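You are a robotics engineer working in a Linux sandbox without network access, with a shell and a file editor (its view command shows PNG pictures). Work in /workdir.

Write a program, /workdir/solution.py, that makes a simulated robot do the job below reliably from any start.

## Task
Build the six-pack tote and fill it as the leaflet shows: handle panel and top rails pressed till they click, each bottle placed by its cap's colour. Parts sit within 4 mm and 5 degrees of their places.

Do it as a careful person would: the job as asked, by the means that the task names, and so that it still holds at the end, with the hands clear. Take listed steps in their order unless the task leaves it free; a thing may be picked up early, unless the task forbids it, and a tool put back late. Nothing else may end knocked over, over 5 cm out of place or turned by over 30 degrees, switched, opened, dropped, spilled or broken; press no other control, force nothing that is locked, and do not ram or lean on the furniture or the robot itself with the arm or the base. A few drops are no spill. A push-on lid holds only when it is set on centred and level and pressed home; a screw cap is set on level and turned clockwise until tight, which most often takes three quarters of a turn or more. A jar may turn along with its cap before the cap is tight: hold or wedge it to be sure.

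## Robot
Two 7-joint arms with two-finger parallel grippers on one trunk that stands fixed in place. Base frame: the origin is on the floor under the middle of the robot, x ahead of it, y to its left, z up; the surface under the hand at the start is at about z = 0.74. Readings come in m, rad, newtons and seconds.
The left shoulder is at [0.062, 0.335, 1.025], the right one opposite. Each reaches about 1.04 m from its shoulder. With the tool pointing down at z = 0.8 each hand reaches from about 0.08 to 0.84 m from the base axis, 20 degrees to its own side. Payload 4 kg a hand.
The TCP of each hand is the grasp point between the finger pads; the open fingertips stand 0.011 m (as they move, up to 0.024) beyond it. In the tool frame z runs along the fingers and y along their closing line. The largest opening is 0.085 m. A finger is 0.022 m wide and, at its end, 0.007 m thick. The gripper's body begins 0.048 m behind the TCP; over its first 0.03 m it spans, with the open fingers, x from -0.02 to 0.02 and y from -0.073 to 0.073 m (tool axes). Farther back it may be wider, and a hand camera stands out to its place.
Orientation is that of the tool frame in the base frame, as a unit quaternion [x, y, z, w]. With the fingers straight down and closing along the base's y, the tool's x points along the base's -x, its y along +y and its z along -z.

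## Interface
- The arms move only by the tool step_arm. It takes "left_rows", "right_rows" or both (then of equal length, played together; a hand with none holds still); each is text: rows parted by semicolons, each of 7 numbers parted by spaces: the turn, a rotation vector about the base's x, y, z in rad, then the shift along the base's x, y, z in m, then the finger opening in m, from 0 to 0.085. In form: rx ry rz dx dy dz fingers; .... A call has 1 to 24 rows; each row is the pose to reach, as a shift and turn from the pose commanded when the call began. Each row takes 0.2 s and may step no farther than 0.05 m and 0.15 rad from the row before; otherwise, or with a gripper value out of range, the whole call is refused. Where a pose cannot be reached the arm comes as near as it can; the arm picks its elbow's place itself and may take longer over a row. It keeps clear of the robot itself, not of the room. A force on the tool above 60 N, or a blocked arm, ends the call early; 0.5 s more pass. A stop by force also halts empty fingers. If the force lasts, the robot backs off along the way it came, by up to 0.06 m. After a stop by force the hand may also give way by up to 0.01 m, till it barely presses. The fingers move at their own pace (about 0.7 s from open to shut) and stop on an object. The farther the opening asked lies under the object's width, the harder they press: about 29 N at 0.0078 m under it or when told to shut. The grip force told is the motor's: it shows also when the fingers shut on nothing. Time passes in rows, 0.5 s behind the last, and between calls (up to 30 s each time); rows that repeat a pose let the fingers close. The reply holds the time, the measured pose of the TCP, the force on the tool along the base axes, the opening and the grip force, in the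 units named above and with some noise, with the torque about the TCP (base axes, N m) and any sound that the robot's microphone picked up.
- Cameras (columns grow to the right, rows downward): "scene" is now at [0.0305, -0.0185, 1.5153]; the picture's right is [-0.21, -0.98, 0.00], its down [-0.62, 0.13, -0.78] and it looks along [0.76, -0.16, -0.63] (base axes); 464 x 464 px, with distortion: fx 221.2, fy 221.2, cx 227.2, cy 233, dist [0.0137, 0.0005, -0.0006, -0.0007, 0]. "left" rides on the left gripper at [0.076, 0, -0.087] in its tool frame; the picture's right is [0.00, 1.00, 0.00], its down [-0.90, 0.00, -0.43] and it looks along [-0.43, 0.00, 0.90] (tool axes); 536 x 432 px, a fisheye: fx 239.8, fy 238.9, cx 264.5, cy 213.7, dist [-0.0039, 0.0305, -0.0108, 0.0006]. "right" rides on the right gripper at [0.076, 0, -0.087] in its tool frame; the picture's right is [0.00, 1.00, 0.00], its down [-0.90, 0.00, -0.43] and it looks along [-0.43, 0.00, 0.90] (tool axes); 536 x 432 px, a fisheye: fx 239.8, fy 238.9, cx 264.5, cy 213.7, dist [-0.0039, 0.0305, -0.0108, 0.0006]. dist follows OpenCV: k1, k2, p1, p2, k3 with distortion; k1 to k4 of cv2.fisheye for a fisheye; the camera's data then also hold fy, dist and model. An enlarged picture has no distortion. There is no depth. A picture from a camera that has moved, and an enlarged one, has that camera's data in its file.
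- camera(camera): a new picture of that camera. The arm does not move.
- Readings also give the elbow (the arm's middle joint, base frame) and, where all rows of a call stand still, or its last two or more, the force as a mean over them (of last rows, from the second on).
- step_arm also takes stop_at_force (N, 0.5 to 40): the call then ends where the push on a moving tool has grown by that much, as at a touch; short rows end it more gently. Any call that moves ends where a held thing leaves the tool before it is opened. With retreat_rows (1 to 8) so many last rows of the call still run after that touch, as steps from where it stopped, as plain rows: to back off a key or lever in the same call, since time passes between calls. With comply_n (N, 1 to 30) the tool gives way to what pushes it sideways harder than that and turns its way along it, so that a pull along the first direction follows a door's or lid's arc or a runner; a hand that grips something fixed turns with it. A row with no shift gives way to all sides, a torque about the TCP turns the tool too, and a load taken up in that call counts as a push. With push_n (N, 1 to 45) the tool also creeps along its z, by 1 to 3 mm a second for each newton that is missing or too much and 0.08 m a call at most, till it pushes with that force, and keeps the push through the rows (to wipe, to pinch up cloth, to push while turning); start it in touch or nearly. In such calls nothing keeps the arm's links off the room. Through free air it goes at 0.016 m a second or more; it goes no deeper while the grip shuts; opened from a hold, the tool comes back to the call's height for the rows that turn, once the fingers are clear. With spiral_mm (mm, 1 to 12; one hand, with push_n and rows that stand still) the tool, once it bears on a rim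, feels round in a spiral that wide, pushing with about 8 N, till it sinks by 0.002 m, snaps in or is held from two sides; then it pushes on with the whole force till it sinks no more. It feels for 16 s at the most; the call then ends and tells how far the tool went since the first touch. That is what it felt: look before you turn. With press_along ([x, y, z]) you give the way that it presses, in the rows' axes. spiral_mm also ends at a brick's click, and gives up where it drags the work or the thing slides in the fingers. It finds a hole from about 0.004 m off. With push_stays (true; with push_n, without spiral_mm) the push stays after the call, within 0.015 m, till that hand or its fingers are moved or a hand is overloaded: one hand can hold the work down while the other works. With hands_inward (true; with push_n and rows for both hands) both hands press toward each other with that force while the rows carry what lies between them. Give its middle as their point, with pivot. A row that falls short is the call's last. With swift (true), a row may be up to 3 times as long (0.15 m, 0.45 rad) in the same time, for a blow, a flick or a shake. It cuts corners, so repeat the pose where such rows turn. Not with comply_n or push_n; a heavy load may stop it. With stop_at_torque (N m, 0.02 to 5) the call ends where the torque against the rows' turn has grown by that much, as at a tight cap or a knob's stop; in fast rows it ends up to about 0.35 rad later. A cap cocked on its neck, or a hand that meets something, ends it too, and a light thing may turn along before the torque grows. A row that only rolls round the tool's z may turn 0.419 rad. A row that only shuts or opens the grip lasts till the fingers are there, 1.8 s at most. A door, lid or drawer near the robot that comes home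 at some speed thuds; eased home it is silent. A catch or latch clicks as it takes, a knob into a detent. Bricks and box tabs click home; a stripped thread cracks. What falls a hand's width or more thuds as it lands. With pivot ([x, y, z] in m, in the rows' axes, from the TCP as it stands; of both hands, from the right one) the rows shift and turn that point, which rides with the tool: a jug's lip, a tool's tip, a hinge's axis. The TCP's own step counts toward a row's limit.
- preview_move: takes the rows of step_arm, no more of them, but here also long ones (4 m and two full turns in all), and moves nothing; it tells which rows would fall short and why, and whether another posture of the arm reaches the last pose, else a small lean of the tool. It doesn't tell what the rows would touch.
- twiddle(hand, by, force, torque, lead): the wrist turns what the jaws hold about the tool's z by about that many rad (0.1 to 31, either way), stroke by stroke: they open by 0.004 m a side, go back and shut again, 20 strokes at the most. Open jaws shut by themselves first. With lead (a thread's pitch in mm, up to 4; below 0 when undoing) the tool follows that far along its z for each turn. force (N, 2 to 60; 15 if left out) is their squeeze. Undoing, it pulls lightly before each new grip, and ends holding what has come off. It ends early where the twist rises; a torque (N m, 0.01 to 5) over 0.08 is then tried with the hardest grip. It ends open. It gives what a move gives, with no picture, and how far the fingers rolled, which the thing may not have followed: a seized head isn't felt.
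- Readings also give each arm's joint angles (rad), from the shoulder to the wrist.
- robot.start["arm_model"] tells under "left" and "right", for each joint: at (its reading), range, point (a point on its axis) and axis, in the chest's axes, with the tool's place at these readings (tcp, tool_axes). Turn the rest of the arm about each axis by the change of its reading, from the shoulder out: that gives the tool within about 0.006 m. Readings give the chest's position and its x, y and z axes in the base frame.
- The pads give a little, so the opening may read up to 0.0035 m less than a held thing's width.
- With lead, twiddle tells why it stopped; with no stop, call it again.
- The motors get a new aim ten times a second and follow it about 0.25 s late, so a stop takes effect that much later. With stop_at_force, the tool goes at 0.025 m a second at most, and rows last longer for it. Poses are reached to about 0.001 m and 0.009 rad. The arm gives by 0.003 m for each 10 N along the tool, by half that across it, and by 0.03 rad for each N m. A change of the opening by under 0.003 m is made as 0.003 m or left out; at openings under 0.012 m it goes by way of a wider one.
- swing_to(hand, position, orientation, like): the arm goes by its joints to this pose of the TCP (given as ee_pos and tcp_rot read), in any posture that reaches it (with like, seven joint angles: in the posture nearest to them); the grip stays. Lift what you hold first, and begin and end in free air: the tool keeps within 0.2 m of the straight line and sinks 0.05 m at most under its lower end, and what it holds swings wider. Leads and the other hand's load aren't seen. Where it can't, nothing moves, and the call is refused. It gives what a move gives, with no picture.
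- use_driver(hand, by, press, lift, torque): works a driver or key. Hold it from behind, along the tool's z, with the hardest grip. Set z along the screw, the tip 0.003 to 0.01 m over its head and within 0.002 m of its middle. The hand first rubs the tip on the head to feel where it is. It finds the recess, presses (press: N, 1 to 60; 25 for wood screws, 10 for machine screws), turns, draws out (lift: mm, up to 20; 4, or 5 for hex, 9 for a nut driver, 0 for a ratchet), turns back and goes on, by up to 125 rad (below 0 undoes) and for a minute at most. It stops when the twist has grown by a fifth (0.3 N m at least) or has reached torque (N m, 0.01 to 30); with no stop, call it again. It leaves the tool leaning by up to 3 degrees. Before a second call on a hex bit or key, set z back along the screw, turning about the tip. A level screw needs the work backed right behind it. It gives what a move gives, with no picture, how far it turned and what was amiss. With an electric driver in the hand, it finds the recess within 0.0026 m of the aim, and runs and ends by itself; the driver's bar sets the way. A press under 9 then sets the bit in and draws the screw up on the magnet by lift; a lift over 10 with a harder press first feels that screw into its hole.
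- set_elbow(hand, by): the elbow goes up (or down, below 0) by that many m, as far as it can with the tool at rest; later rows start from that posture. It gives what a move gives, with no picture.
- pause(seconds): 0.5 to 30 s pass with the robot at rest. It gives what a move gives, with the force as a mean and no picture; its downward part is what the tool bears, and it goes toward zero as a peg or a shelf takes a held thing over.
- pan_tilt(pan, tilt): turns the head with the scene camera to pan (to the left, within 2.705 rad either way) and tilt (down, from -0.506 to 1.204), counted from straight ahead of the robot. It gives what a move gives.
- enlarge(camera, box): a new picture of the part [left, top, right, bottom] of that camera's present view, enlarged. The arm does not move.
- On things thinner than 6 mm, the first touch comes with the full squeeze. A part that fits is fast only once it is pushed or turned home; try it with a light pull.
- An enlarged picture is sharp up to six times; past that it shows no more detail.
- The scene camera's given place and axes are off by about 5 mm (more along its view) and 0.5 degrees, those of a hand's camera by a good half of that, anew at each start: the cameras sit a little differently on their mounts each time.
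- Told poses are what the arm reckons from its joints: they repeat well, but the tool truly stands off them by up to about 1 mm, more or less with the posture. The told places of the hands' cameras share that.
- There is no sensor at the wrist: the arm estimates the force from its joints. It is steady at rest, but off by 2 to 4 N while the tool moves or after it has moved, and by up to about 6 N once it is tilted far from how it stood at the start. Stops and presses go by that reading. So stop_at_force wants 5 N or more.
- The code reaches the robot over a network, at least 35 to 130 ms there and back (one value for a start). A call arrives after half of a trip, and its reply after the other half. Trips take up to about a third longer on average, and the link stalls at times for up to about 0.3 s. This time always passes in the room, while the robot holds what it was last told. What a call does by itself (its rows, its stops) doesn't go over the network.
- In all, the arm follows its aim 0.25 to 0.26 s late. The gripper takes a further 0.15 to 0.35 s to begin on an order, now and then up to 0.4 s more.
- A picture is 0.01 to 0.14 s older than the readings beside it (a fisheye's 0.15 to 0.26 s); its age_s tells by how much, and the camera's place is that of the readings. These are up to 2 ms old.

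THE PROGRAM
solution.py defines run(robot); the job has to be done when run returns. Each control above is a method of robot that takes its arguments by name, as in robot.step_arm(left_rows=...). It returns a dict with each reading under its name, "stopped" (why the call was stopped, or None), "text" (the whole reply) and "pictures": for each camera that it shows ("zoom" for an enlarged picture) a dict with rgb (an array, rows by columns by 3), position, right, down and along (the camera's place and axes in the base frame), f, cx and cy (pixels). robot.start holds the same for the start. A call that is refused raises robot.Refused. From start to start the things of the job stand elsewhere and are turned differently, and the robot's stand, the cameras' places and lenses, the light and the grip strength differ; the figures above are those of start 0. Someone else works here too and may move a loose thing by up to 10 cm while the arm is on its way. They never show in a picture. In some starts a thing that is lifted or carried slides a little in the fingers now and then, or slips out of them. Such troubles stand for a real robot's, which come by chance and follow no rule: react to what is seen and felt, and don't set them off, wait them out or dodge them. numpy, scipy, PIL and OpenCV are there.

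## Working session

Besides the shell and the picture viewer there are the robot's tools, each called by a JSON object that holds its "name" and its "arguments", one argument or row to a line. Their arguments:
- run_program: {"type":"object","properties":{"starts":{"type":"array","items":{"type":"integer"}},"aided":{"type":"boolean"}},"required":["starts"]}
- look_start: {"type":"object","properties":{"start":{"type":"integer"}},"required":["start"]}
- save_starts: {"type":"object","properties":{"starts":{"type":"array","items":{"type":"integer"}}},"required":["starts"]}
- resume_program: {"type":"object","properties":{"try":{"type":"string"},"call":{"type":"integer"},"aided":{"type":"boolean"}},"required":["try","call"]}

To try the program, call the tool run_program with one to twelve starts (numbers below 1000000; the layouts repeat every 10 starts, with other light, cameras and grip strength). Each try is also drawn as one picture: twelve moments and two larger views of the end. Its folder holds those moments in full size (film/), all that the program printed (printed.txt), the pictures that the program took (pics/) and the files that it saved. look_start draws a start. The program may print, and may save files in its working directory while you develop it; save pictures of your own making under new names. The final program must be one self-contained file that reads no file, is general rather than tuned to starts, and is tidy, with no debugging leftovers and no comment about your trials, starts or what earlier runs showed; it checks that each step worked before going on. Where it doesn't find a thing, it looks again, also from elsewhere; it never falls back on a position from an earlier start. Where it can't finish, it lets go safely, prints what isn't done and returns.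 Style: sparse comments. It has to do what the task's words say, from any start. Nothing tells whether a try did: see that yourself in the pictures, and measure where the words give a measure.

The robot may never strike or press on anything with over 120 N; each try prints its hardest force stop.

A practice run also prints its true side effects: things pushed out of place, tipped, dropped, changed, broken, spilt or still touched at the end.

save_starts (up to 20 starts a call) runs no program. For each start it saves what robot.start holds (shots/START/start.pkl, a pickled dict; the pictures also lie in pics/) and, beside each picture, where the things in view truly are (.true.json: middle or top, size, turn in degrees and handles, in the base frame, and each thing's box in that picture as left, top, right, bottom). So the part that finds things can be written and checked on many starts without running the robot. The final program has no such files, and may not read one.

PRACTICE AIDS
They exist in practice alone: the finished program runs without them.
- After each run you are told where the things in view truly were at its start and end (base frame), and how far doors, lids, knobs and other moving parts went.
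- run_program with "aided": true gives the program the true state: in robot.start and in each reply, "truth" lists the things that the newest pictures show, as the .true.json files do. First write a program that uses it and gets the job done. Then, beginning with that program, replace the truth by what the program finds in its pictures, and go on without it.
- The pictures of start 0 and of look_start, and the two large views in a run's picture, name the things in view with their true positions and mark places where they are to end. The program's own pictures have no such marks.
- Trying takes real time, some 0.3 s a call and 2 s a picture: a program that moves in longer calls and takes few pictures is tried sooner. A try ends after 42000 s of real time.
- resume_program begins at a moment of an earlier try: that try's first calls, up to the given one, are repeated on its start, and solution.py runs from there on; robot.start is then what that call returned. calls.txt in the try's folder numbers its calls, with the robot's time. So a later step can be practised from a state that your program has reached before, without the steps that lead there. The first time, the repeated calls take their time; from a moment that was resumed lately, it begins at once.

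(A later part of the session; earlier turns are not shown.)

```bash
cd /workdir; sed -n 255,299p src/b_shapes.py; sed -n 1,170p src/c_vision.py
```

```text
        for planes in shape.solids if len(near) else ():
            rate = rays[near] @ planes[:, :3].T
            rate[np.abs(rate) < 1e-12] = 1e-12
            reach = (grow - planes[:, :3] @ start - planes[:, 3]) / rate
            enter = np.where(rate < 0, reach, 0).max(1)
            hit = (enter < np.where(rate > 0, reach, np.inf).min(1)) & (enter < first[near]) & (enter > 0)
            first[near[hit]], which[near[hit]] = enter[hit], i
    return first, which


def hidden(eye, points, pieces, grow):
    return cast(eye, points, pieces, grow)[0] < 1


def boxes(pieces):
    """The lowest and the highest coordinates of each piece."""
    poses = np.reshape([T for _, T in pieces], (-1, 4, 4))
    corners = np.reshape([shape.box for shape, _ in pieces], (-1, 8, 3)) @ poses[:, :3, :3].transpose(0, 2, 1) + poses[:, None, :3, 3]
    return corners.min(1), corners.max(1)


def gap(moving, standing, most=0.03):
    """About how far two sets of pieces stay apart, up to most."""
    least, (lows, highs) = most, boxes(standing)
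    for a, low, high in zip(moving, *boxes(moving)):
        for i in np.flatnonzero(((low < highs + least) & (lows < high + least)).all(1)):
            for (wired, A), (solid, B) in ((a, standing[i]), (standing[i], a)):
                points = apply(inv(B) @ A, wired.wires)
                points = points[((points > solid.box[0] - max(least, 0)) & (points < solid.box[-1] + max(least, 0))).all(1)]
                for planes in solid.solids if len(points) else ():
                    least = min(least, (points @ planes[:, :3].T + planes[:, 3]).max(1).min())
    return least


def leeway(points, way, pieces):
    """How far those points that are clear of a piece can go along a way before one is well inside it."""
    free = np.inf
    for shape, T in pieces:
        for planes in shape.solids:
            heights = apply(inv(T), points) @ planes[:, :3].T + planes[:, 3]
            rate = planes[:, :3] @ (way @ T[:3, :3]) + 1e-12
            reach = (-2.4 * MM - heights[heights.max(1) > MM]) / rate
            enter, leave = reach[:, rate < 0].max(1), reach[:, rate > 0].min(1)
            free = min(free, enter[(enter > 0) & (enter < leave)].min(initial=np.inf))
    return free
# ---------------------------------------------------------------- pictures and edge fitting

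# Each material's span of red over green, green over blue and brightness, as logarithms.
ANY = (-9, -8, 8, 9)
COLOURS = {"wood": ((0.0, 0.08, 0.7, 0.9), (0.1, 0.22, 0.9, 1.2), (2.8, 3.3, 8, 9)),
           "rack": ((0.08, 0.18, 0.7, 0.9), (0.0, 0.08, 0.5, 0.7), (2.0, 2.6, 4.5, 4.9)),
           "green": ((-9, -8, -0.3, -0.15), (0.0, 0.1, 8, 9), (1.8, 2.3, 4.6, 4.9)),
           "yellow": ((-0.1, 0.0, 0.3, 0.45), (0.5, 0.75, 8, 9), (3.0, 3.4, 8, 9)),
           "red": ((0.6, 0.85, 8, 9), (-0.4, -0.2, 0.3, 0.5), (2.6, 3.0, 8, 9)),
           "blue": ((-9, -8, -0.45, -0.3), (-9, -8, -0.28, -0.16), (2.8, 3.2, 8, 9)),
           "glass": ((-0.15, 0.0, 8, 9), ANY, (-9, -8, 3.5, 4.0)),
           "table": ((-0.45, -0.32, -0.1, -0.02), (-0.26, -0.18, 0.04, 0.12), (3.3, 3.8, 8, 9)),
           "paper": ((-0.04, 0.0, 0.16, 0.22), (-0.06, -0.02, 0.16, 0.24), (4.2, 4.5, 8, 9))}
CAPS = ("yellow", "red", "blue")


class View:
    """A picture with the place of its camera."""

    def __init__(self, picture, camera, mount=np.zeros(6), white=np.ones(3), blockers=()):
        self.picture, self.camera, self.white, self.blockers = picture, camera, white, list(blockers)
        axes = np.array([picture["right"], picture["down"], picture["along"]]).T
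        self.told = pose(picture["position"], Rotation.from_matrix(axes).as_matrix())
        self.T = nudged(self.told, mount)
        self.f = np.array([picture["f"], picture.get("fy", picture["f"])])
        self.centre = np.array([picture["cx"], picture["cy"]])
        self.image = cv2.GaussianBlur(picture["rgb"].astype(np.float32), (0, 0), 0.6)
        self.size = np.array(self.image.shape[1::-1])

    def pixels(self, local):
        x, y, z = np.moveaxis(local, -1, 0)
        model, k = self.picture.get("model"), self.picture.get("dist")
        if model == "fisheye":
            r = np.hypot(x, y) + 1e-12
            t = np.arctan2(r, z)
            scale = t * (1 + k[0] * t ** 2 + k[1] * t ** 4 + k[2] * t ** 6 + k[3] * t ** 8) / r
            scale = np.where(t < 1.05, scale, 1e3 / r)
        else:
            scale = 1 / np.maximum(z, 1e-4)
            if model == "radial":
                r2 = np.minimum((x * x + y * y) * scale ** 2, 9)
                scale = scale * (1 + k[0] * r2 + k[1] * r2 ** 2)
        return np.stack([x * scale, y * scale], -1) * self.f + self.centre

    def project(self, points):
        return self.pixels(apply(inv(self.T), points))

    def rays(self, pixels):
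        xy = (np.asarray(pixels, float) - self.centre) / self.f
        if self.picture.get("model") == "fisheye":
            slopes = np.tan(np.linspace(1e-6, 1.04, 100))
            marks = (self.pixels(np.c_[slopes, 0 * slopes, np.ones(100)])[:, 0] - self.centre[0]) / self.f[0]
            xy *= np.interp(np.linalg.norm(xy, axis=-1, keepdims=True), marks, slopes / marks)
        return unit(np.concatenate([xy, np.ones_like(xy[..., :1])], -1) @ self.T[:3, :3].T)

    def inside(self, pixels, margin=3):
        return ((pixels > margin) & (pixels < self.size - 1 - margin)).all(-1)

    def colours(self, pixels, image=None):
        grid = pixels.reshape(len(pixels), -1, 2).astype(np.float32)
        image = self.image if image is None else image
        out = np.concatenate([cv2.remap(image, part, None, cv2.INTER_LINEAR, borderMode=cv2.BORDER_REPLICATE)
                              for part in np.array_split(grid, len(grid) // 30000 + 1)])
        return out.reshape(pixels.shape[:-1] + image.shape[2:])

    def likeness(self, rgb, colour):
        """From 0 to 1, how much these pixel values look like a material."""
        r, g, b = np.moveaxis(np.log(np.maximum(rgb, 0) / self.white + 4), -1, 0)
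        out = np.ones(rgb.shape[:-1], np.float32)
        for value, (rise, top, end, fall) in zip((r - g, g - b, (r + g + b) / 3), COLOURS.get(colour, ())):
            out *= np.clip(np.minimum((value - rise) / (top - rise), (fall - value) / (fall - end)), 0, 1)
        return out

    def cover(self, pieces):
        """The pixels on which these pieces lie."""
        mask = np.zeros(self.image.shape[:2], np.uint8)
        for shape, T in pieces:
            for corners in shape.corners:
                pixels = self.project(apply(T, corners))
                pixels = pixels[(np.abs(pixels) < 5000).all(1)]
                if len(pixels) > 2:
                    cv2.fillConvexPoly(mask, cv2.convexHull(pixels.round().astype(np.int32)), 1)
        return mask > 0


class Body:
    """Shapes that move as one, with a pose and how far that may be off."""

    def __init__(self, pieces, T, doubt=None):
        self.pieces = [(pieces, np.eye(4))] if isinstance(pieces, Shape) else pieces
        self.T, self.doubt = T.copy(), doubt
        self.support, self.seen, self.error = 0.0, 0, doubt

    def placed(self, T=None):
        return [(shape, (self.T if T is None else T) @ t) for shape, t in self.pieces]

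    def corners(self):
        return np.vstack([apply(T, shape.hull) for shape, T in self.placed()])


def round_samples(shape, eye):
    """Points on the outline and the rims of a label or a cap; glass mirrors too much to be of use."""
    rows = []
    if shape.colour not in (None, "glass"):
        (r0, z0), (r1, z1) = shape.profile
        slope = (r1 - r0) / (z1 - z0)
        for z in np.arange(z0 + 4 * MM, z1 - 3 * MM, 4 * MM):
            r = r0 + slope * (z - z0)
            cosine = (r + slope * (eye[2] - z)) / np.hypot(eye[0], eye[1])
            if abs(cosine) < 0.9:
                for a in np.arctan2(eye[1], eye[0]) + np.arccos(cosine) * np.array([-1, 1]):
                    out = about(2, a)[:, 0]
                    rows.append([r * out + z * UP, unit(slope * out + UP), -out])
        for (r, z, way), a in product(((r0, z0, 1), (r1, z1, -1)), np.arange(30) * np.pi / 15):
            out = about(2, a)[:, 0]
            point = r * out + z * UP
            if unit(out - slope * UP) @ unit(eye - point) > 0.15:
                rows.append([point, np.cross(UP, out), way * unit(slope * out + UP)])
            elif shape.colour == "cap" and way < 0 and unit(eye - point)[2] > 0.15:
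                rows.append([point, np.cross(UP, out), -out])
    return np.array(rows).reshape(-1, 3, 3).transpose(1, 0, 2)


def outline_samples(shape, T, view, spacing):
    """Points on the edges of a shape that face the camera: place, direction, and the way into the shape."""
    eye = apply(inv(T), view.T[:3, 3])
    if shape.profile is not None:
        points, along, inward = round_samples(shape, eye)
        return apply(T, points), along @ T[:3, :3].T, inward @ T[:3, :3].T
    a, b, first, second = np.array(shape.edges).transpose(1, 0, 2)
    sight = unit(eye - (a + b) / 2)
    facing = np.maximum((first * sight).sum(1), (second * sight).sum(1)) > 0.02
    a, b, inward = a[facing], b[facing], -unit(first + second)[facing]
    length = np.linalg.norm(view.project(apply(T, a)) - view.project(apply(T, b)), axis=1)
    count = np.minimum(np.minimum(length / spacing, np.linalg.norm(b - a, axis=1) / (2 * MM)) + 0.5, 40).astype(int)
    index = np.repeat(np.arange(len(a)), count)
    share = (np.arange(len(index)) - np.repeat(np.cumsum(count) - count, count) + 0.5) / count[index]
    points = a[index] + (0.03 + 0.94 * share[:, None]) * (b - a)[index]
    return apply(T, points), unit(b - a)[index] @ T[:3, :3].T, inward[index] @ T[:3, :3].T


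class Edges:
    """The visible edge points of a body in a view, and the steps in the picture near each."""
    STEP, PEAKS = 0.5, 6

    def __init__(self, body, view, obstacles, reach, spacing):
        found = [(*outline_samples(shape, T, view, spacing), shape.colour) for shape, T in body.placed()]
        points, along, inward = (np.vstack([f[i] for f in found]) for i in range(3))
        colour = np.concatenate([[str(f[3])] * len(f[0]) for f in found])
        eye = view.T[:3, 3]
        keep = view.inside(view.project(points), 5)
        keep[keep] = ~hidden(eye, points[keep] - 0.5 * MM * inward[keep], obstacles, -0.4 * MM)
        keep[keep] = ~hidden(eye, points[keep], view.blockers, 2.5 * MM)
        self.points, along, inward, colour = points[keep], along[keep], inward[keep], colour[keep]
        self.body, self.view, self.count = body, view, int(keep.sum())
        if not self.count:
            return
        self.pixels = view.project(self.points)
        tangent = unit(view.project(self.points + 1e-4 * along) - self.pixels)
        self.normal = tangent[:, ::-1] * (1, -1)
        self.normal *= np.where(((view.project(self.points + 1e-4 * inward) - self.pixels) * self.normal).sum(1) > 0,
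                                -1, 1)[:, None]
        pull = np.stack([((view.project(self.points + 1e-5 * e) - self.pixels) * self.normal).sum(1) / 1e-5
                         for e in np.eye(3)], 1)
        self.scale = np.linalg.norm(pull, axis=1) * MM
        self.by_body, self.by_view = self.lever(pull, body.T), -self.lever(pull, view.T)
        self.find_steps(tangent, colour, min(reach * np.median(self.scale) + 3, 45))

    def lever(self, pull, T):
        return np.c_[pull @ T[:3, :3], np.cross(self.points - T[:3, 3], pull) @ T[:3, :3]]
```

```bash
cd /workdir; cat src/d_arm.py src/e_eyes.py
```

```text
# ---------------------------------------------------------------- arms

WIDE = 0.085
UPPER_ARM, FOREARM, LONGEST, SHORTEST = 0.421, 0.3145, 0.725, 0.3
OUTWARD = 40
LIMB = Shape().solid([(55 * np.cos(a), 55 * np.sin(a), z) for a in np.arange(6) * np.pi / 3 for z in (-205, 205)])


def limb(a, b):
    """A link of an arm from a to b."""
    along = unit(b - a)
    side = unit(np.cross(along, [0.3, 0.5, 0.81]))
    return LIMB, pose((a + b) / 2, np.array([side, np.cross(along, side), along]).T)


class Arm:
    def __init__(self, robot, name):
        self.robot, self.name = robot, name
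        self.side = 1 if name == "left" else -1
        model, chest = robot.start["arm_model"][name], np.array(robot.start["chest position"])
        self.shoulder = np.array(model["point"][1]) + chest
        self.hand_length = np.linalg.norm(np.subtract(model["point"][5], model["tcp"]))
        self.opening, self.heard = WIDE, []
        self.load = self.hold = self.held_width = None
        self.rest = pose((0.47, 0.77 * self.side, 1.12), pointing(42 * self.side, 18))
        self.read(robot.start)
        self.aim = self.T

    def read(self, reply):
        def get(key):
            return np.array(reply[f"{self.name}_{key}"], float)

        self.T = pose(get("ee_pos"), Rotation.from_quat(get("tcp_rot")).as_matrix())
        self.q, self.force, self.elbow = get("joint angles"), get("ft_force"), get("elbow")
        self.width, self.squeeze = float(get("gripper_width")), float(get("grasp_force"))
        if self.load:
            self.load.T = self.T @ self.hold
        self.heard += [line for line in reply["text"].lower().splitlines() if "sound" in line or "heard" in line]
        return reply

    def wrist(self, T):
        return T[:3, 3] - self.hand_length * T[:3, 2]

    def forearm(self, wrist, swivel):
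        """The forearm's axes for a place of the wrist."""
        x, y, z = wrist - self.shoulder
        distance = math.hypot(x, y, z)
        fold = math.acos(max(-1, min(1, (distance ** 2 + FOREARM ** 2 - UPPER_ARM ** 2) / (2 * distance * FOREARM))))
        return about(2, math.atan2(y, x)) @ about(1, -math.asin(z / distance)) @ about(0, -self.side * swivel * DEG) @ about(1, fold)

    def tool(self, wrist, roll, bend, spin, swivel=0):
        """The tool pose for a place of the wrist and its three angles."""
        R = self.forearm(wrist, swivel) @ about(0, self.side * roll) @ about(1, np.pi / 2 + bend) @ about(2, np.pi + self.side * spin)
        return pose(wrist + self.hand_length * R[:, 2], R)

    def posture(self, T, swivel=0):
        """The wrist's distance, the elbow's place and the joint angles at a tool pose, with the elbow up or swivelled out."""
        wrist, forearm = self.wrist(T) - self.shoulder, self.forearm(self.wrist(T), swivel)
        upper, A = wrist - FOREARM * forearm[:, 0], forearm.T @ T[:3, :3]
        swing, lift = math.atan2(upper[1], upper[0]), math.atan2(math.hypot(*upper[:2]), upper[2])
        hinge = forearm[:, 1] @ about(2, swing) @ about(1, lift)
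        return math.hypot(*wrist), self.shoulder + upper, [
            -self.side * swing, lift, self.side * math.atan2(-hinge[0], hinge[1]), math.acos(min(1, upper @ forearm[:, 0] / UPPER_ARM)),
            self.side * math.atan2(A[1, 2], -A[2, 2]), math.acos(max(-1, min(1, A[0, 2]))), -self.side * math.atan2(A[0, 1], A[0, 0])]

    def slack(self, T, swivel=0):
        """How far inside its reach the arm stays at a tool pose, clear of the trunk, its joints' ends and their dead points."""
        distance, elbow, (_, lift, _, _, roll, bend, spin) = self.posture(T, swivel)
        forward = swivel or (elbow - self.shoulder)[:2] @ (self.wrist(T) - self.shoulder)[:2]
        spare = min(2.4 - abs(roll), bend - 0.3, 1.95 - bend, 2.85 - abs(spin), (160 - abs(self.twist(T))) * DEG,
                    2 * math.copysign(lift, forward) - 0.16)
        x, y, _ = self.wrist(T) * (1, self.side, 1)
        return min(LONGEST - distance, distance - SHORTEST, 0.15 * spare, max(x - 0.18 + 0.2 * min(y + 0.1, 0), y - 0.25))

    def stretch(self, T):
        """The mean lever of elbow, wrist and hand about the shoulder."""
        return sum(math.hypot(*(point - self.shoulder)[:2]) for point in (self.posture(T)[1], self.wrist(T), T[:3, 3])) / 3

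    def swivel(self, T):
        """How far out the elbow should stand at a tool pose."""
        slack = self.slack(T)
        return OUTWARD if slack < 0.025 and self.slack(T, OUTWARD) > slack + 0.01 else 0

    def pieces(self, T=None):
        """The hand and the arm, where they are or would be at a tool pose."""
        T, elbow = (self.T, self.elbow) if T is None else (T, self.posture(T)[1])
        return hand_at(T, self.width) + [limb(self.shoulder, elbow), limb(elbow, self.wrist(T))]

    def elbow_room(self, T, obstacles, most):
        """How far the forearm stays off the obstacles at a tool pose, up to most."""
        return gap([limb(self.posture(T, self.swivel(T))[1], self.wrist(T))], obstacles, most + 0.015) - 0.015

    def bearing(self, point):
        out = point - self.shoulder
        return math.atan2(out[1], out[0]) / DEG

    def twist(self, T):
        """How far the hand is turned from heading straight away from the shoulder."""
        return wrap(math.atan2(T[0, 1], -T[1, 1]) / DEG - self.bearing(self.wrist(T)))

    def way(self, A, B, shares):
        """Poses on the line from A to B, turning the way round that the wrist allows."""
        a, b = (self.bearing(self.wrist(T)) + self.twist(T) for T in (A, B))
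        A, B = pose(A[:3, 3], turn("z", -a) @ A[:3, :3]), pose(B[:3, 3], turn("z", -b) @ B[:3, :3])
        steps = [(between(A, B, s), a + s * (b - a)) for s in shares]
        return [pose(T[:3, 3], turn("z", heading) @ T[:3, :3]) for T, heading in steps]

    def length(self, A, B):
        """The length of a move, with three radians counted as a metre."""
        steps = self.way(A, B, np.linspace(0, 1, 5))
        return max(apart(A, B)[0] * MM, sum(apart(a, b)[1] for a, b in zip(steps, steps[1:])) * DEG / 3)

    def send(self, poses, **options):
        """One call through these poses; tells why it stopped, if it did."""
        rows = [[*Rotation.from_matrix(T[:3, :3] @ self.aim[:3, :3].T).as_rotvec(), *(T[:3, 3] - self.aim[:3, 3]),
                 self.opening] for T in poses]
        text = "; ".join(" ".join(f"{x:.5f}" for x in row) for row in rows)
        reply = self.read(self.robot.step_arm(**{self.name + "_rows": text}, **options))
        stopped = reply["stopped"] or ("out of reach" if "out of reach" in reply["text"] else None)
        self.aim = self.T if stopped else poses[-1]
        if self.load and (self.held_width - self.width > (1.2 * MM if self.load.round else self.held_width / 2)
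                          or "left the tool" in str(stopped)):
            note("DROP", self.load.name, self.load.T, self.width / MM)
            raise Slipped(self)
        return stopped

    def move(self, *targets, speed=0.04, **options):
        """Goes straight from target to target, easing in and out; speed is in m a row."""
        poses, last = [], self.aim
        for target in targets:
            count = int(self.length(last, target) / speed + 0.999)
            steps = np.r_[0.5, np.ones(count - 1), 0.5] if count * speed > 0.011 and count > (speed < 0.01) else np.ones(max(count, 1))
            poses += self.way(last, target, np.cumsum(steps) / steps.sum())
            last = target
        for part in np.array_split(np.array(poses), (len(poses) + 21) // 22):
            stopped = self.send(part, **options)
            if stopped:
                return stopped

    def raise_elbow(self):
        if np.linalg.norm(self.elbow - self.posture(self.T)[1]) > 0.06 and not self.swivel(self.T):
            self.read(self.robot.set_elbow(hand=self.name, by=0.3))

    @property
    def arrived(self):
        distance, angle = apart(self.T, self.aim)
        return distance < 4 and angle < 2

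    @property
    def resting(self):
        return apart(self.aim, self.rest)[0] < 5

    def resync(self):
        """Takes the pose at rest as the aim, after a call that has shifted it."""
        self.send([self.aim] * 3)
        self.aim = self.T

    @property
    def flipped(self):
        return self.q[1] < 0 or self.q[5] < 0.1

    @property
    def wound(self):
        return self.flipped or abs(self.q[2]) > 1.2

    def carry(self, *places, **options):
        """Brings the load through these poses, keeping the present gap between aim and tool."""
        return self.move(*[T @ inv(self.load.T) @ self.aim for T in places], **options)

    def grip(self, opening):
        self.opening = opening
        self.send([self.aim] * 2)
        return self.width

    def seize(self, thing, grasp, width):
        """Closes the fingers on a thing of this width; tells whether they hold it."""
        if abs(self.grip(0) - width) > (6 if thing.round else 3) * MM:
            return False
        hold = inv(self.T) @ thing.T
        self.load, self.held_width = thing, self.width
        self.hold = pose((0, -apply(hold, grasp[:3, 3])[1], 0)) @ hold
        return True

    def swing(self, T, swivel=0):
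        quat = Rotation.from_matrix(T[:3, :3]).as_quat()
        self.read(self.robot.swing_to(hand=self.name, position=T[:3, 3].tolist(), orientation=quat.tolist(),
                                      like=self.posture(T, swivel)[2]))
        self.aim = self.T


# ---------------------------------------------------------------- cameras

class Eyes:
    def __init__(self, robot, arms):
        self.robot, self.arms = robot, arms
        self.lens = {name: View(picture, name) for name, picture in robot.start["pictures"].items()}
        self.riding = {name: inv(arm.T) @ self.lens[name].told for name, arm in arms.items()}
        self.mount = {name: np.zeros(6) for name in self.lens}
        self.white = {name: np.ones(3) for name in self.lens}

    def place(self, camera):
        told = self.arms[camera].T @ self.riding[camera] if camera in self.arms else self.lens[camera].told
        return nudged(told, self.mount[camera])

    def look(self, camera, points=None, margin=0.01):
        """A new picture, enlarged round the points if there are any."""
        lens, box = self.lens[camera], None
        if points is not None:
            local = apply(inv(self.place(camera)), points)
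            pixels = lens.pixels(local)
            pixels = pixels[lens.inside(pixels, -20)]
            if len(pixels) > 1:
                rim = margin * lens.f[0] / np.median(np.linalg.norm(local, axis=1))
                size = np.clip(((np.ptp(pixels, axis=0) + 2 * rim) / lens.size).max(), 1 / 6, 1) * lens.size
                corner = np.clip((pixels.min(0) + pixels.max(0) - size) / 2, 0, lens.size - size)
                if camera == "scene" or size[0] < 0.62 * lens.size[0]:
                    box = [int(x) for x in (*corner, *(corner + size))]
        if box:
            picture = self.robot.enlarge(camera=camera, box=box)["pictures"]["zoom"]
        else:
            picture = self.robot.camera(camera=camera)["pictures"][camera]
            self.lens[camera] = View(picture, camera)
        blockers = [piece for name, arm in self.arms.items() for piece in arm.pieces()
                    if name != camera or piece[0] is not CAMERA]
        return View(picture, camera, self.mount[camera], self.white[camera], blockers)

    def balance(self, view, points):
        """Evens out a camera's brightness and colour cast by the table top under these points."""
        pixels = view.project(points)
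        rgb = view.colours(pixels[view.inside(pixels)])
        rgb = rgb[(rgb[:, 2] > 1.05 * rgb[:, 0]) & (rgb[:, 2] > 40)]
        if len(rgb) > 30:
            gain = np.median(rgb, 0) / (96, 118, 127)
            view.white = self.white[view.camera] = gain.mean() * np.clip(gain / gain.mean(), 0.85, 1.15)

    def calibrate(self, sightings, T):
        """Finds how the cameras sit, and the pose of a body near T, from fits of it in single views."""
        cameras = sorted({view.camera for view, _ in sightings})
        doubt = np.concatenate([spread(30, 30, 0.6, 0.05, 0.05, 5)] + [
            spread(5, 5, 9, 0.6, 0.6, 0.6) if c == "scene" else spread(2, 2, 5, 0.3, 0.3, 0.3) for c in cameras])

        def misses(x):
            nudges = (x * doubt).reshape(-1, 6)
            return np.concatenate([x] + [
                offset(nudged(T, nudges[0]), nudged(view.told, nudges[1 + cameras.index(view.camera)]) @ inv(view.T) @ body.T)
                / np.hypot(body.error, spread(0.4, 0.4, 0.4, 0.1, 0.1, 0.1)) for view, body in sightings])

        nudges = (least_squares(misses, np.zeros(len(doubt)), loss="soft_l1", f_scale=2).x * doubt).reshape(-1, 6)
        self.mount.update(zip(cameras, nudges[1:]))
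        return nudged(T, nudges[0])
```

```bash
cd /workdir; cat src/f_plan.py
```

```text
# ---------------------------------------------------------------- the things of the job, grasps and routes

class Kind:
    """A sort of part: its thickness, the top edge by which it is taken, and how far above its seat it first meets the tote.

    Spans are places (x, z, axis, width) where the fingers can also close across its edges.
    """

    def __init__(self, name, shape, thickness, top, half_edge, entry, spans=()):
        self.name, self.shape, self.spans = name, shape, spans
        self.thickness, self.top, self.half_edge, self.entry = (x * MM for x in (thickness, top, half_edge, entry))
        self.wide, self.loose = self.thickness + np.array((12, 6) if half_edge else (24, 14)) * MM


def across(places, z, width):
    return [(x, z, 2, width) for x in sorted({*places, *(-x for x in places)})]


SLAT_SPANS = across((0, 25, 50, 75, 95), SLAT_HEIGHT / 2, SLAT_HEIGHT)
END_PANEL = Kind("end panel", END, 12, WALL, 84, TONGUE, [(x, WALL + z, 0, 20) for x in (-TENON_AT, TENON_AT) for z in (12, 14)])
CROSS_DIVIDER = Kind("divider", DIVIDER, 6, 70, 60, TONGUE, across((62.5, 66), 35, 70))
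HANDLE_PANEL = Kind("handle panel", HANDLE, 8, 205, 48, WALL, across((0, 14, 26), 194.5, 21) + [(0, -12.5, 0, 44)])
PLAIN = Kind("plain slat", PLAIN_SLAT, 6, SLAT_HEIGHT, 48, WALL, SLAT_SPANS)
NAMED = Kind("name slat", NAME_SLAT, 6, SLAT_HEIGHT, 48, WALL, SLAT_SPANS)
TOP_RAIL = Kind("top rail", RAIL, 18, RAIL_HEIGHT, 48, 12, across((0, 15, 58, 70), RAIL_HEIGHT / 2, RAIL_HEIGHT))
BOTTLES = {c: Kind(c + "-capped bottle", bottle_shape(c), 29, BOTTLE_HEIGHT, 0, WALL + RAIL_HEIGHT) for c in CAPS}
ROOMY = 8 * MM
Plan = namedtuple("Plan", "cost arm grasp start goal widths")
PAD = np.array(list(product(np.linspace(-9, 9, 5), [0], np.linspace(-12, 22, 9)))) * MM


class Thing(Body):
    """Something on the table; base is the thing that it stands in, and seat its place in the tote.

    A held part is bound for a seat once its grip suits that. Origin and trace are its last pose and picture at rest.
    """

    def __init__(self, name, pieces, T, kind=None, base=None):
        super().__init__(pieces, T)
        self.name, self.kind, self.base = name, kind, base
        self.seat, self.bound, self.origin = None, None, self.T
        self.fallen, self.fitted, self.trace = False, False, ()

    @property
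    def shape(self):
        return self.kind.shape if self.kind else self.pieces[0][0]

    @property
    def away(self):
        """How a hand comes to this thing."""
        return backed if self.fallen else raised

    @property
    def round(self):
        return self.kind in BOTTLES.values()


def part(kind, T, base=None):
    return Thing(kind.name, bottle_pieces(kind.shape.colour) if kind in BOTTLES.values() else kind.shape, T, kind, base)


def together(things, doubt=None):
    """One body made of several, in the frame of the first."""
    back = inv(things[0].T)
    return Body([(shape, back @ T) for thing in things for shape, T in thing.placed()], things[0].T, doubt)


def put(things, T):
    """Moves things as one till the first is at T."""
    change = T @ inv(things[0].T)
    for thing in things:
        thing.T = change @ thing.T


def pieces_of(things):
    return [piece for thing in things for piece in thing.placed()]


@cache
def grasps(kind):
    """Tool poses on a part, in its frame, each with a cost for how poorly it holds."""
    if kind in BOTTLES.values():
        by_neck = [(lean, z, abs(lean - 48) / 60) for lean, z in ((60, 196), (50, 195), (42, 196), (35, 197), (28, 196))]
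        by_cap = [(lean, 214, 1.2) for lean in (10, 25, 40, 50)]
        return [(pose((0, 0, z * MM), pointing(heading, lean)), cost)
                for heading, (lean, z, cost) in product(range(0, 360, 15), by_neck + by_cap)]
    found = []
    for heading, lean, along, depth in product((0, 180), (0, 7, 14, 21, 30, 40, 50), np.linspace(-1, 1, 13) * kind.half_edge,
                                               np.array([10, 14, 18, 26, 34]) * MM):
        tips = (24 * np.cos(lean * DEG) + 11 * np.sin(lean * DEG)) * MM
        T = pose((along, 0, kind.top + tips - depth), pointing(heading, lean))
        hold = kind.shape.holds(apply(T, PAD)).mean()
        if hold > 0.1 and depth < 0.6 * kind.top + 3 * MM and gap(hand_at(T, kind.wide), [(kind.shape, np.eye(4))]) > 3 * MM:
            found.append((T, 1.1 - 2 * min(hold, 0.55) + 6 * abs(along) + lean / 250))
    return found


@cache
def pinches(kind):
    """Tool poses all round a flat part, for when it has fallen, by the width between the fingers."""
    shape, found = kind.shape, {kind.thickness: []}
    middle = shape.skin[0].mean(0)

    def add(width, T, cost, room):
        if gap(hand_at(T, width + 12 * MM), [(shape, np.eye(4))]) > room:
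            found.setdefault(width, []).append((T, cost + 4 * np.linalg.norm(apply(T, (0, 0, 0.015)) - middle)))

    for angle, roll, share, depth in product(range(0, 360, 20), (0, 180), np.linspace(0, 1, 7), (8 * MM, 13 * MM, 24 * MM)):
        R = turn("y", angle) @ pointing(0, 0, roll)
        x, _, z = (shape.wires @ R).T
        aside = x.min() + 8 * MM + share * (np.ptp(x) - 16 * MM)
        T = pose(R @ (aside, 0, z[np.abs(x - aside) < 11 * MM].min(initial=1) + depth - 24 * MM), R)
        hold = shape.holds(apply(T, PAD)).mean()
        if hold > 0.15:
            add(kind.thickness, T, 1.1 - 2 * min(hold, 0.55), 3 * MM)
    for (x, z, axis, width), face, lean, roll in product(kind.spans, (-1, 1), (0, -10, 10, -22, 22, -35, 35), (0, 180)):
        closing, inward = np.eye(3)[axis], face * np.eye(3)[1]
        R = np.array([np.cross(closing, inward), closing, inward]).T @ turn("y", lean) @ turn("z", roll)
        tip = np.array([x, 0, z]) * MM + inward * (kind.thickness / 2 - (1.4 + 11 * abs(np.sin(lean * DEG))) * MM)
        area = min(shape.holds(apply(pose(tip, R), np.array(list(product(range(-10, 11), [side * (width / 2 - 1.5)], np.arange(-12, 0) + 0.5))) * MM)).sum()
                   for side in (-1, 1))
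        if area > 22:
            add(width * MM, backed(pose(tip, R), fingertip(width) * MM), 0.3 + 25 / area + abs(lean) / 100, 0.5 * MM)
    return found


def backed(T, distance):
    return shifted(T, -distance * T[:3, 2])


def raised(T, distance):
    return shifted(T, distance * UP)


class Stage:
    """The poses, each with a cost, that a thing may have at one end of a move, and what stands round them.

    The hand comes and goes as away tells. Without swivels, the arm's reach is not asked. Heavy things are taken with a short lever.
    """

    def __init__(self, poses, obstacles, widths, rise, swivels=(0,), away=raised, least=1.2 * MM, heavy=False):
        self.poses, self.obstacles, self.widths, self.rise, self.swivels = poses, obstacles, widths, rise, swivels
        self.away, self.least, self.heavy, self.known = away, least, heavy, {}

    def reachable(self, arm, grasp):
        if not self.swivels:
            yield from self.poses
        for (T, cost), swivel in product(self.poses, self.swivels):
            slack = arm.slack(T @ grasp, swivel)
            slack = min(slack, arm.slack(self.away(T @ grasp, self.rise), swivel)) if slack > 0 else 0
            if slack > 0:
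                cost += swivel / 100 + (self.heavy and 2500 * max(arm.stretch(T @ grasp) - 0.62, 0) ** 2)
                beyond = max(-arm.side * (T[1, 3] + 0.1) - 0.1, 0)
                yield T, cost + 1.5 * max(1 - slack / 0.04, 0) ** 2 + abs(arm.twist(T @ grasp)) / 300 + 4 * beyond

    def room(self, T, grasp):
        key = id(T), id(grasp)
            room = ROOMY
            for width, distance in zip(self.widths + self.widths[:1] * 2, (0, 0, 0.02, 0.045)):
                room = gap(hand_at(self.away(T @ grasp, distance), width), self.obstacles, room) if room > 0 else room
            self.known[key] = room, T, grasp
        return self.known[key][0]


def anywhere(obstacles=(), widths=(0,), least=0):
    """A stage in the thing's own frame."""
    return Stage([(np.eye(4), 0)], obstacles, list(widths), 0, (), backed, least)


def plans(arms, holds, first, last):
    """Arms, grasps, starts and goals for a move, the cheapest first."""
    tick, stages = count(), (last, first)
    heap = sorted((cost, next(tick), 0, arm, grasp, ()) for arm, (grasp, cost) in product(arms, holds))
    budget = len(first.known) + len(last.known) + 1200
    while heap and len(first.known) + len(last.known) < budget:
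        cost, _, done, arm, grasp, poses = heappop(heap)
        if done == 4:
            yield Plan(cost, arm, grasp, *poses[::-1], first.widths)
        elif done < 2:
            for T, extra in stages[done].reachable(arm, grasp):
                heappush(heap, (cost + extra, next(tick), done + 1, arm, grasp, poses + (T,)))
        else:
            room = stages[done - 2].room(poses[done - 2], grasp)
            if stages[done - 2].swivels and room > 0:
                room = arm.elbow_room(poses[done - 2] @ grasp, stages[done - 2].obstacles, room)
            if room > stages[done - 2].least:
                heappush(heap, (cost + 2 * (1 - room / ROOMY) ** 2 - 0.55, next(tick), done + 1, arm, grasp, poses))


def route(arm, goal, obstacles):
    """Poses by which an arm gets to a goal with room for its hand and its load, which stays low; None if there is no way."""
    plenty, tier = (0.016, 0.012) if arm.load else (0.02, 0.04)
    sags = [] if not arm.load else [0, 0.012] if arm.load.round else [0]

    def room(T):
        load = [piece for sag in sags for piece in arm.load.placed(raised(T @ arm.hold, -sag))]
        return arm.elbow_room(T, obstacles, gap(hand_at(T, max(arm.opening, arm.width)) + load, obstacles, plenty))

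    def spare(stops, floor):
        least = plenty
        legs = [arm.way(A, B, np.linspace(0, 1, int(arm.length(A, B) / 0.02) + 2)[1:]) for A, B in zip(stops, stops[1:])]
        poses = [T for leg in legs for T in leg]
        if min(slack(T) for T in poses) < reach:
            return -1
        for i in np.random.default_rng(0).permutation(len(poses)):
            T = poses[i]
            allowed = min(tight + 0.1 * np.linalg.norm((T - end)[:2, 3]) for tight, end in ends)
            least = min(least, room(T) + max(plenty - allowed, 0))
            if least <= floor:
                break
        return least

    def over(T, height, pull):
        T = pose((*T[:2, 3], max(height, T[2, 3])), T[:3, :3])
        for _ in range(15):
            if arm.posture(T)[0] < LONGEST - 0.005:
                break
            T = shifted(T, 0.01 * pull)
        return T

    def slack(T):
        return max(arm.slack(T, swivel) for swivel in swivels)

    def hug(stops):
        """The same way, with its rise put off for as long as that saves height."""
        ground, A, B = stops[:3]
        poses, best, most = arm.way(A, B, np.linspace(0, 1, int(arm.length(A, B) / 0.015) + 2)), [A], 0.08
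        for drop in np.arange((A - ground)[2, 3], 0.025, -tier):
            lower = [raised(T, -drop) for T in poses]
            free = next((i for i, T in enumerate(lower) if room(T) < 0.85 * plenty or slack(T) < reach), len(poses)) - 1
            if free * drop > most:
                best, most = [lower[0], lower[free], poses[free]], free * drop
        return [ground] + best + stops[2:]

    def by_joints():
        """Ways on which the wrist's joints turn evenly, for where a straight one would leave their range."""
        rng = np.random.default_rng(0)
        for lift in np.linspace(0, 0.3, 60):
            swivel = max(swivels)
            a, b = (np.r_[arm.wrist(T), arm.posture(T, swivel)[2][4:]] for T in (start, goal))
            a, b, c, d = a, *(q + np.r_[lift * (UP - rng.random() * unit(q[:3] - arm.shoulder)), 0, 0, 0] for q in (a, b)), b
            middle = (b + c) / 2 + lift * rng.normal(size=6) * (0.3, 0.3, 0.1, 1, 1, 1)
            steps = [q for p, r in zip((a, b, middle, c), (b, middle, c, d))
                     for q in np.linspace(p, r, int(np.abs(r - p) @ (5, 5, 5, 1.5, 1.5, 0.7)) + 2)[1:]]
            yield [arm.tool(q[:3], *q[3:], swivel) for q in steps[:-1]] + [goal]

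    def tidy(stops):
        return [B for A, B in zip([start] + stops, stops) if B is goal or max(apart(A, B)) > 1]

    start = arm.aim
    swivels = {0, arm.swivel(start), arm.swivel(goal)}
    reach = min(0, slack(start), slack(goal)) - 4 * MM
    ends = [(room(T), T) for T in (start, goal)]
    if ends[1][0] < -2 * MM:
        return None
    low = min(start[2, 3], goal[2, 3])
    ways = [[goal]]
    for height, pull in product(low + np.arange(0, 0.45, tier), (0, -30 * arm.side, 30 * arm.side)):
        A, B = (over(T, height, turn("z", pull) @ (-1, 0, 0)) for T in (start, goal))
        middle = arm.way(A, B, [0.5])[0]
        ways += [[A, B, goal], [A, over(shifted(middle, (-0.08, 0, 0)), height, -np.eye(3)[0]), B, goal]][:1 + (pull == 0)]
    best, most = None, 0.002
    for stops in ways:
        least = spare([start] + tidy(stops), most)
        if least > most:
            best, most = stops, least
            if least > 0.85 * plenty:
                break
    if not best:
        return next((tidy(stops) for stops in by_joints() if spare([start] + tidy(stops), 0.6 * plenty) > 0.6 * plenty), None)
    if arm.load and len(best) > 2:
        lower = hug(hug([start] + best)[::-1])[::-1][1:]
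        if spare([start] + tidy(lower), 0.9 * most) > 0.9 * most:
            best = lower
    return tidy(best)


def midair(holds, load, obstacles, level):
    """A cost and a pose for a part in the air at which two arms, each given with its grasp, reach it; None if there is none."""
    middle = np.mean([grasp[:3, 3] for _, grasp in holds], 0)

    def at(R, place):
        return pose(place, R) @ pose(-middle)

    def ease(T):
        return min(arm.slack(backed(T @ grasp, distance)) for arm, grasp in holds for distance in (0, 0.07))

    turns = Rotation.random(3000, random_state=0).as_matrix()
    for _, grasp in holds:
        tilts = (turns @ grasp[:3, :3])[:, 2]
        turns = turns[(tilts[:, 2] < -0.05) & (np.abs(tilts[:, 1]) < 0.85)]
    turns = sorted(turns, key=lambda R: -ease(at(R, (0.6, 0, level + 0.2))))[:12]
    options = [(3 * height - 25 * min(ease(T), 0.045) + 3 * abs(x - 0.66), T)
               for R, x, y, height in product(turns, (0.54, 0.6, 0.66, 0.72), (-0.2, -0.1, 0, 0.1), (0.12, 0.18, 0.24, 0.3))
               for T in [at(R, (x, y, level + height))] if ease(T) > 0.01]
    for cost, T in sorted(options, key=lambda option: option[0])[:150]:
        a, b = (arm.pieces(T @ grasp) for arm, grasp in holds)
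        if gap(a + b + load.placed(T), obstacles) > 0.025 and min(gap(a[2:], b), gap(a, b[2:])) > 0.01:
            return cost + 1, T
```

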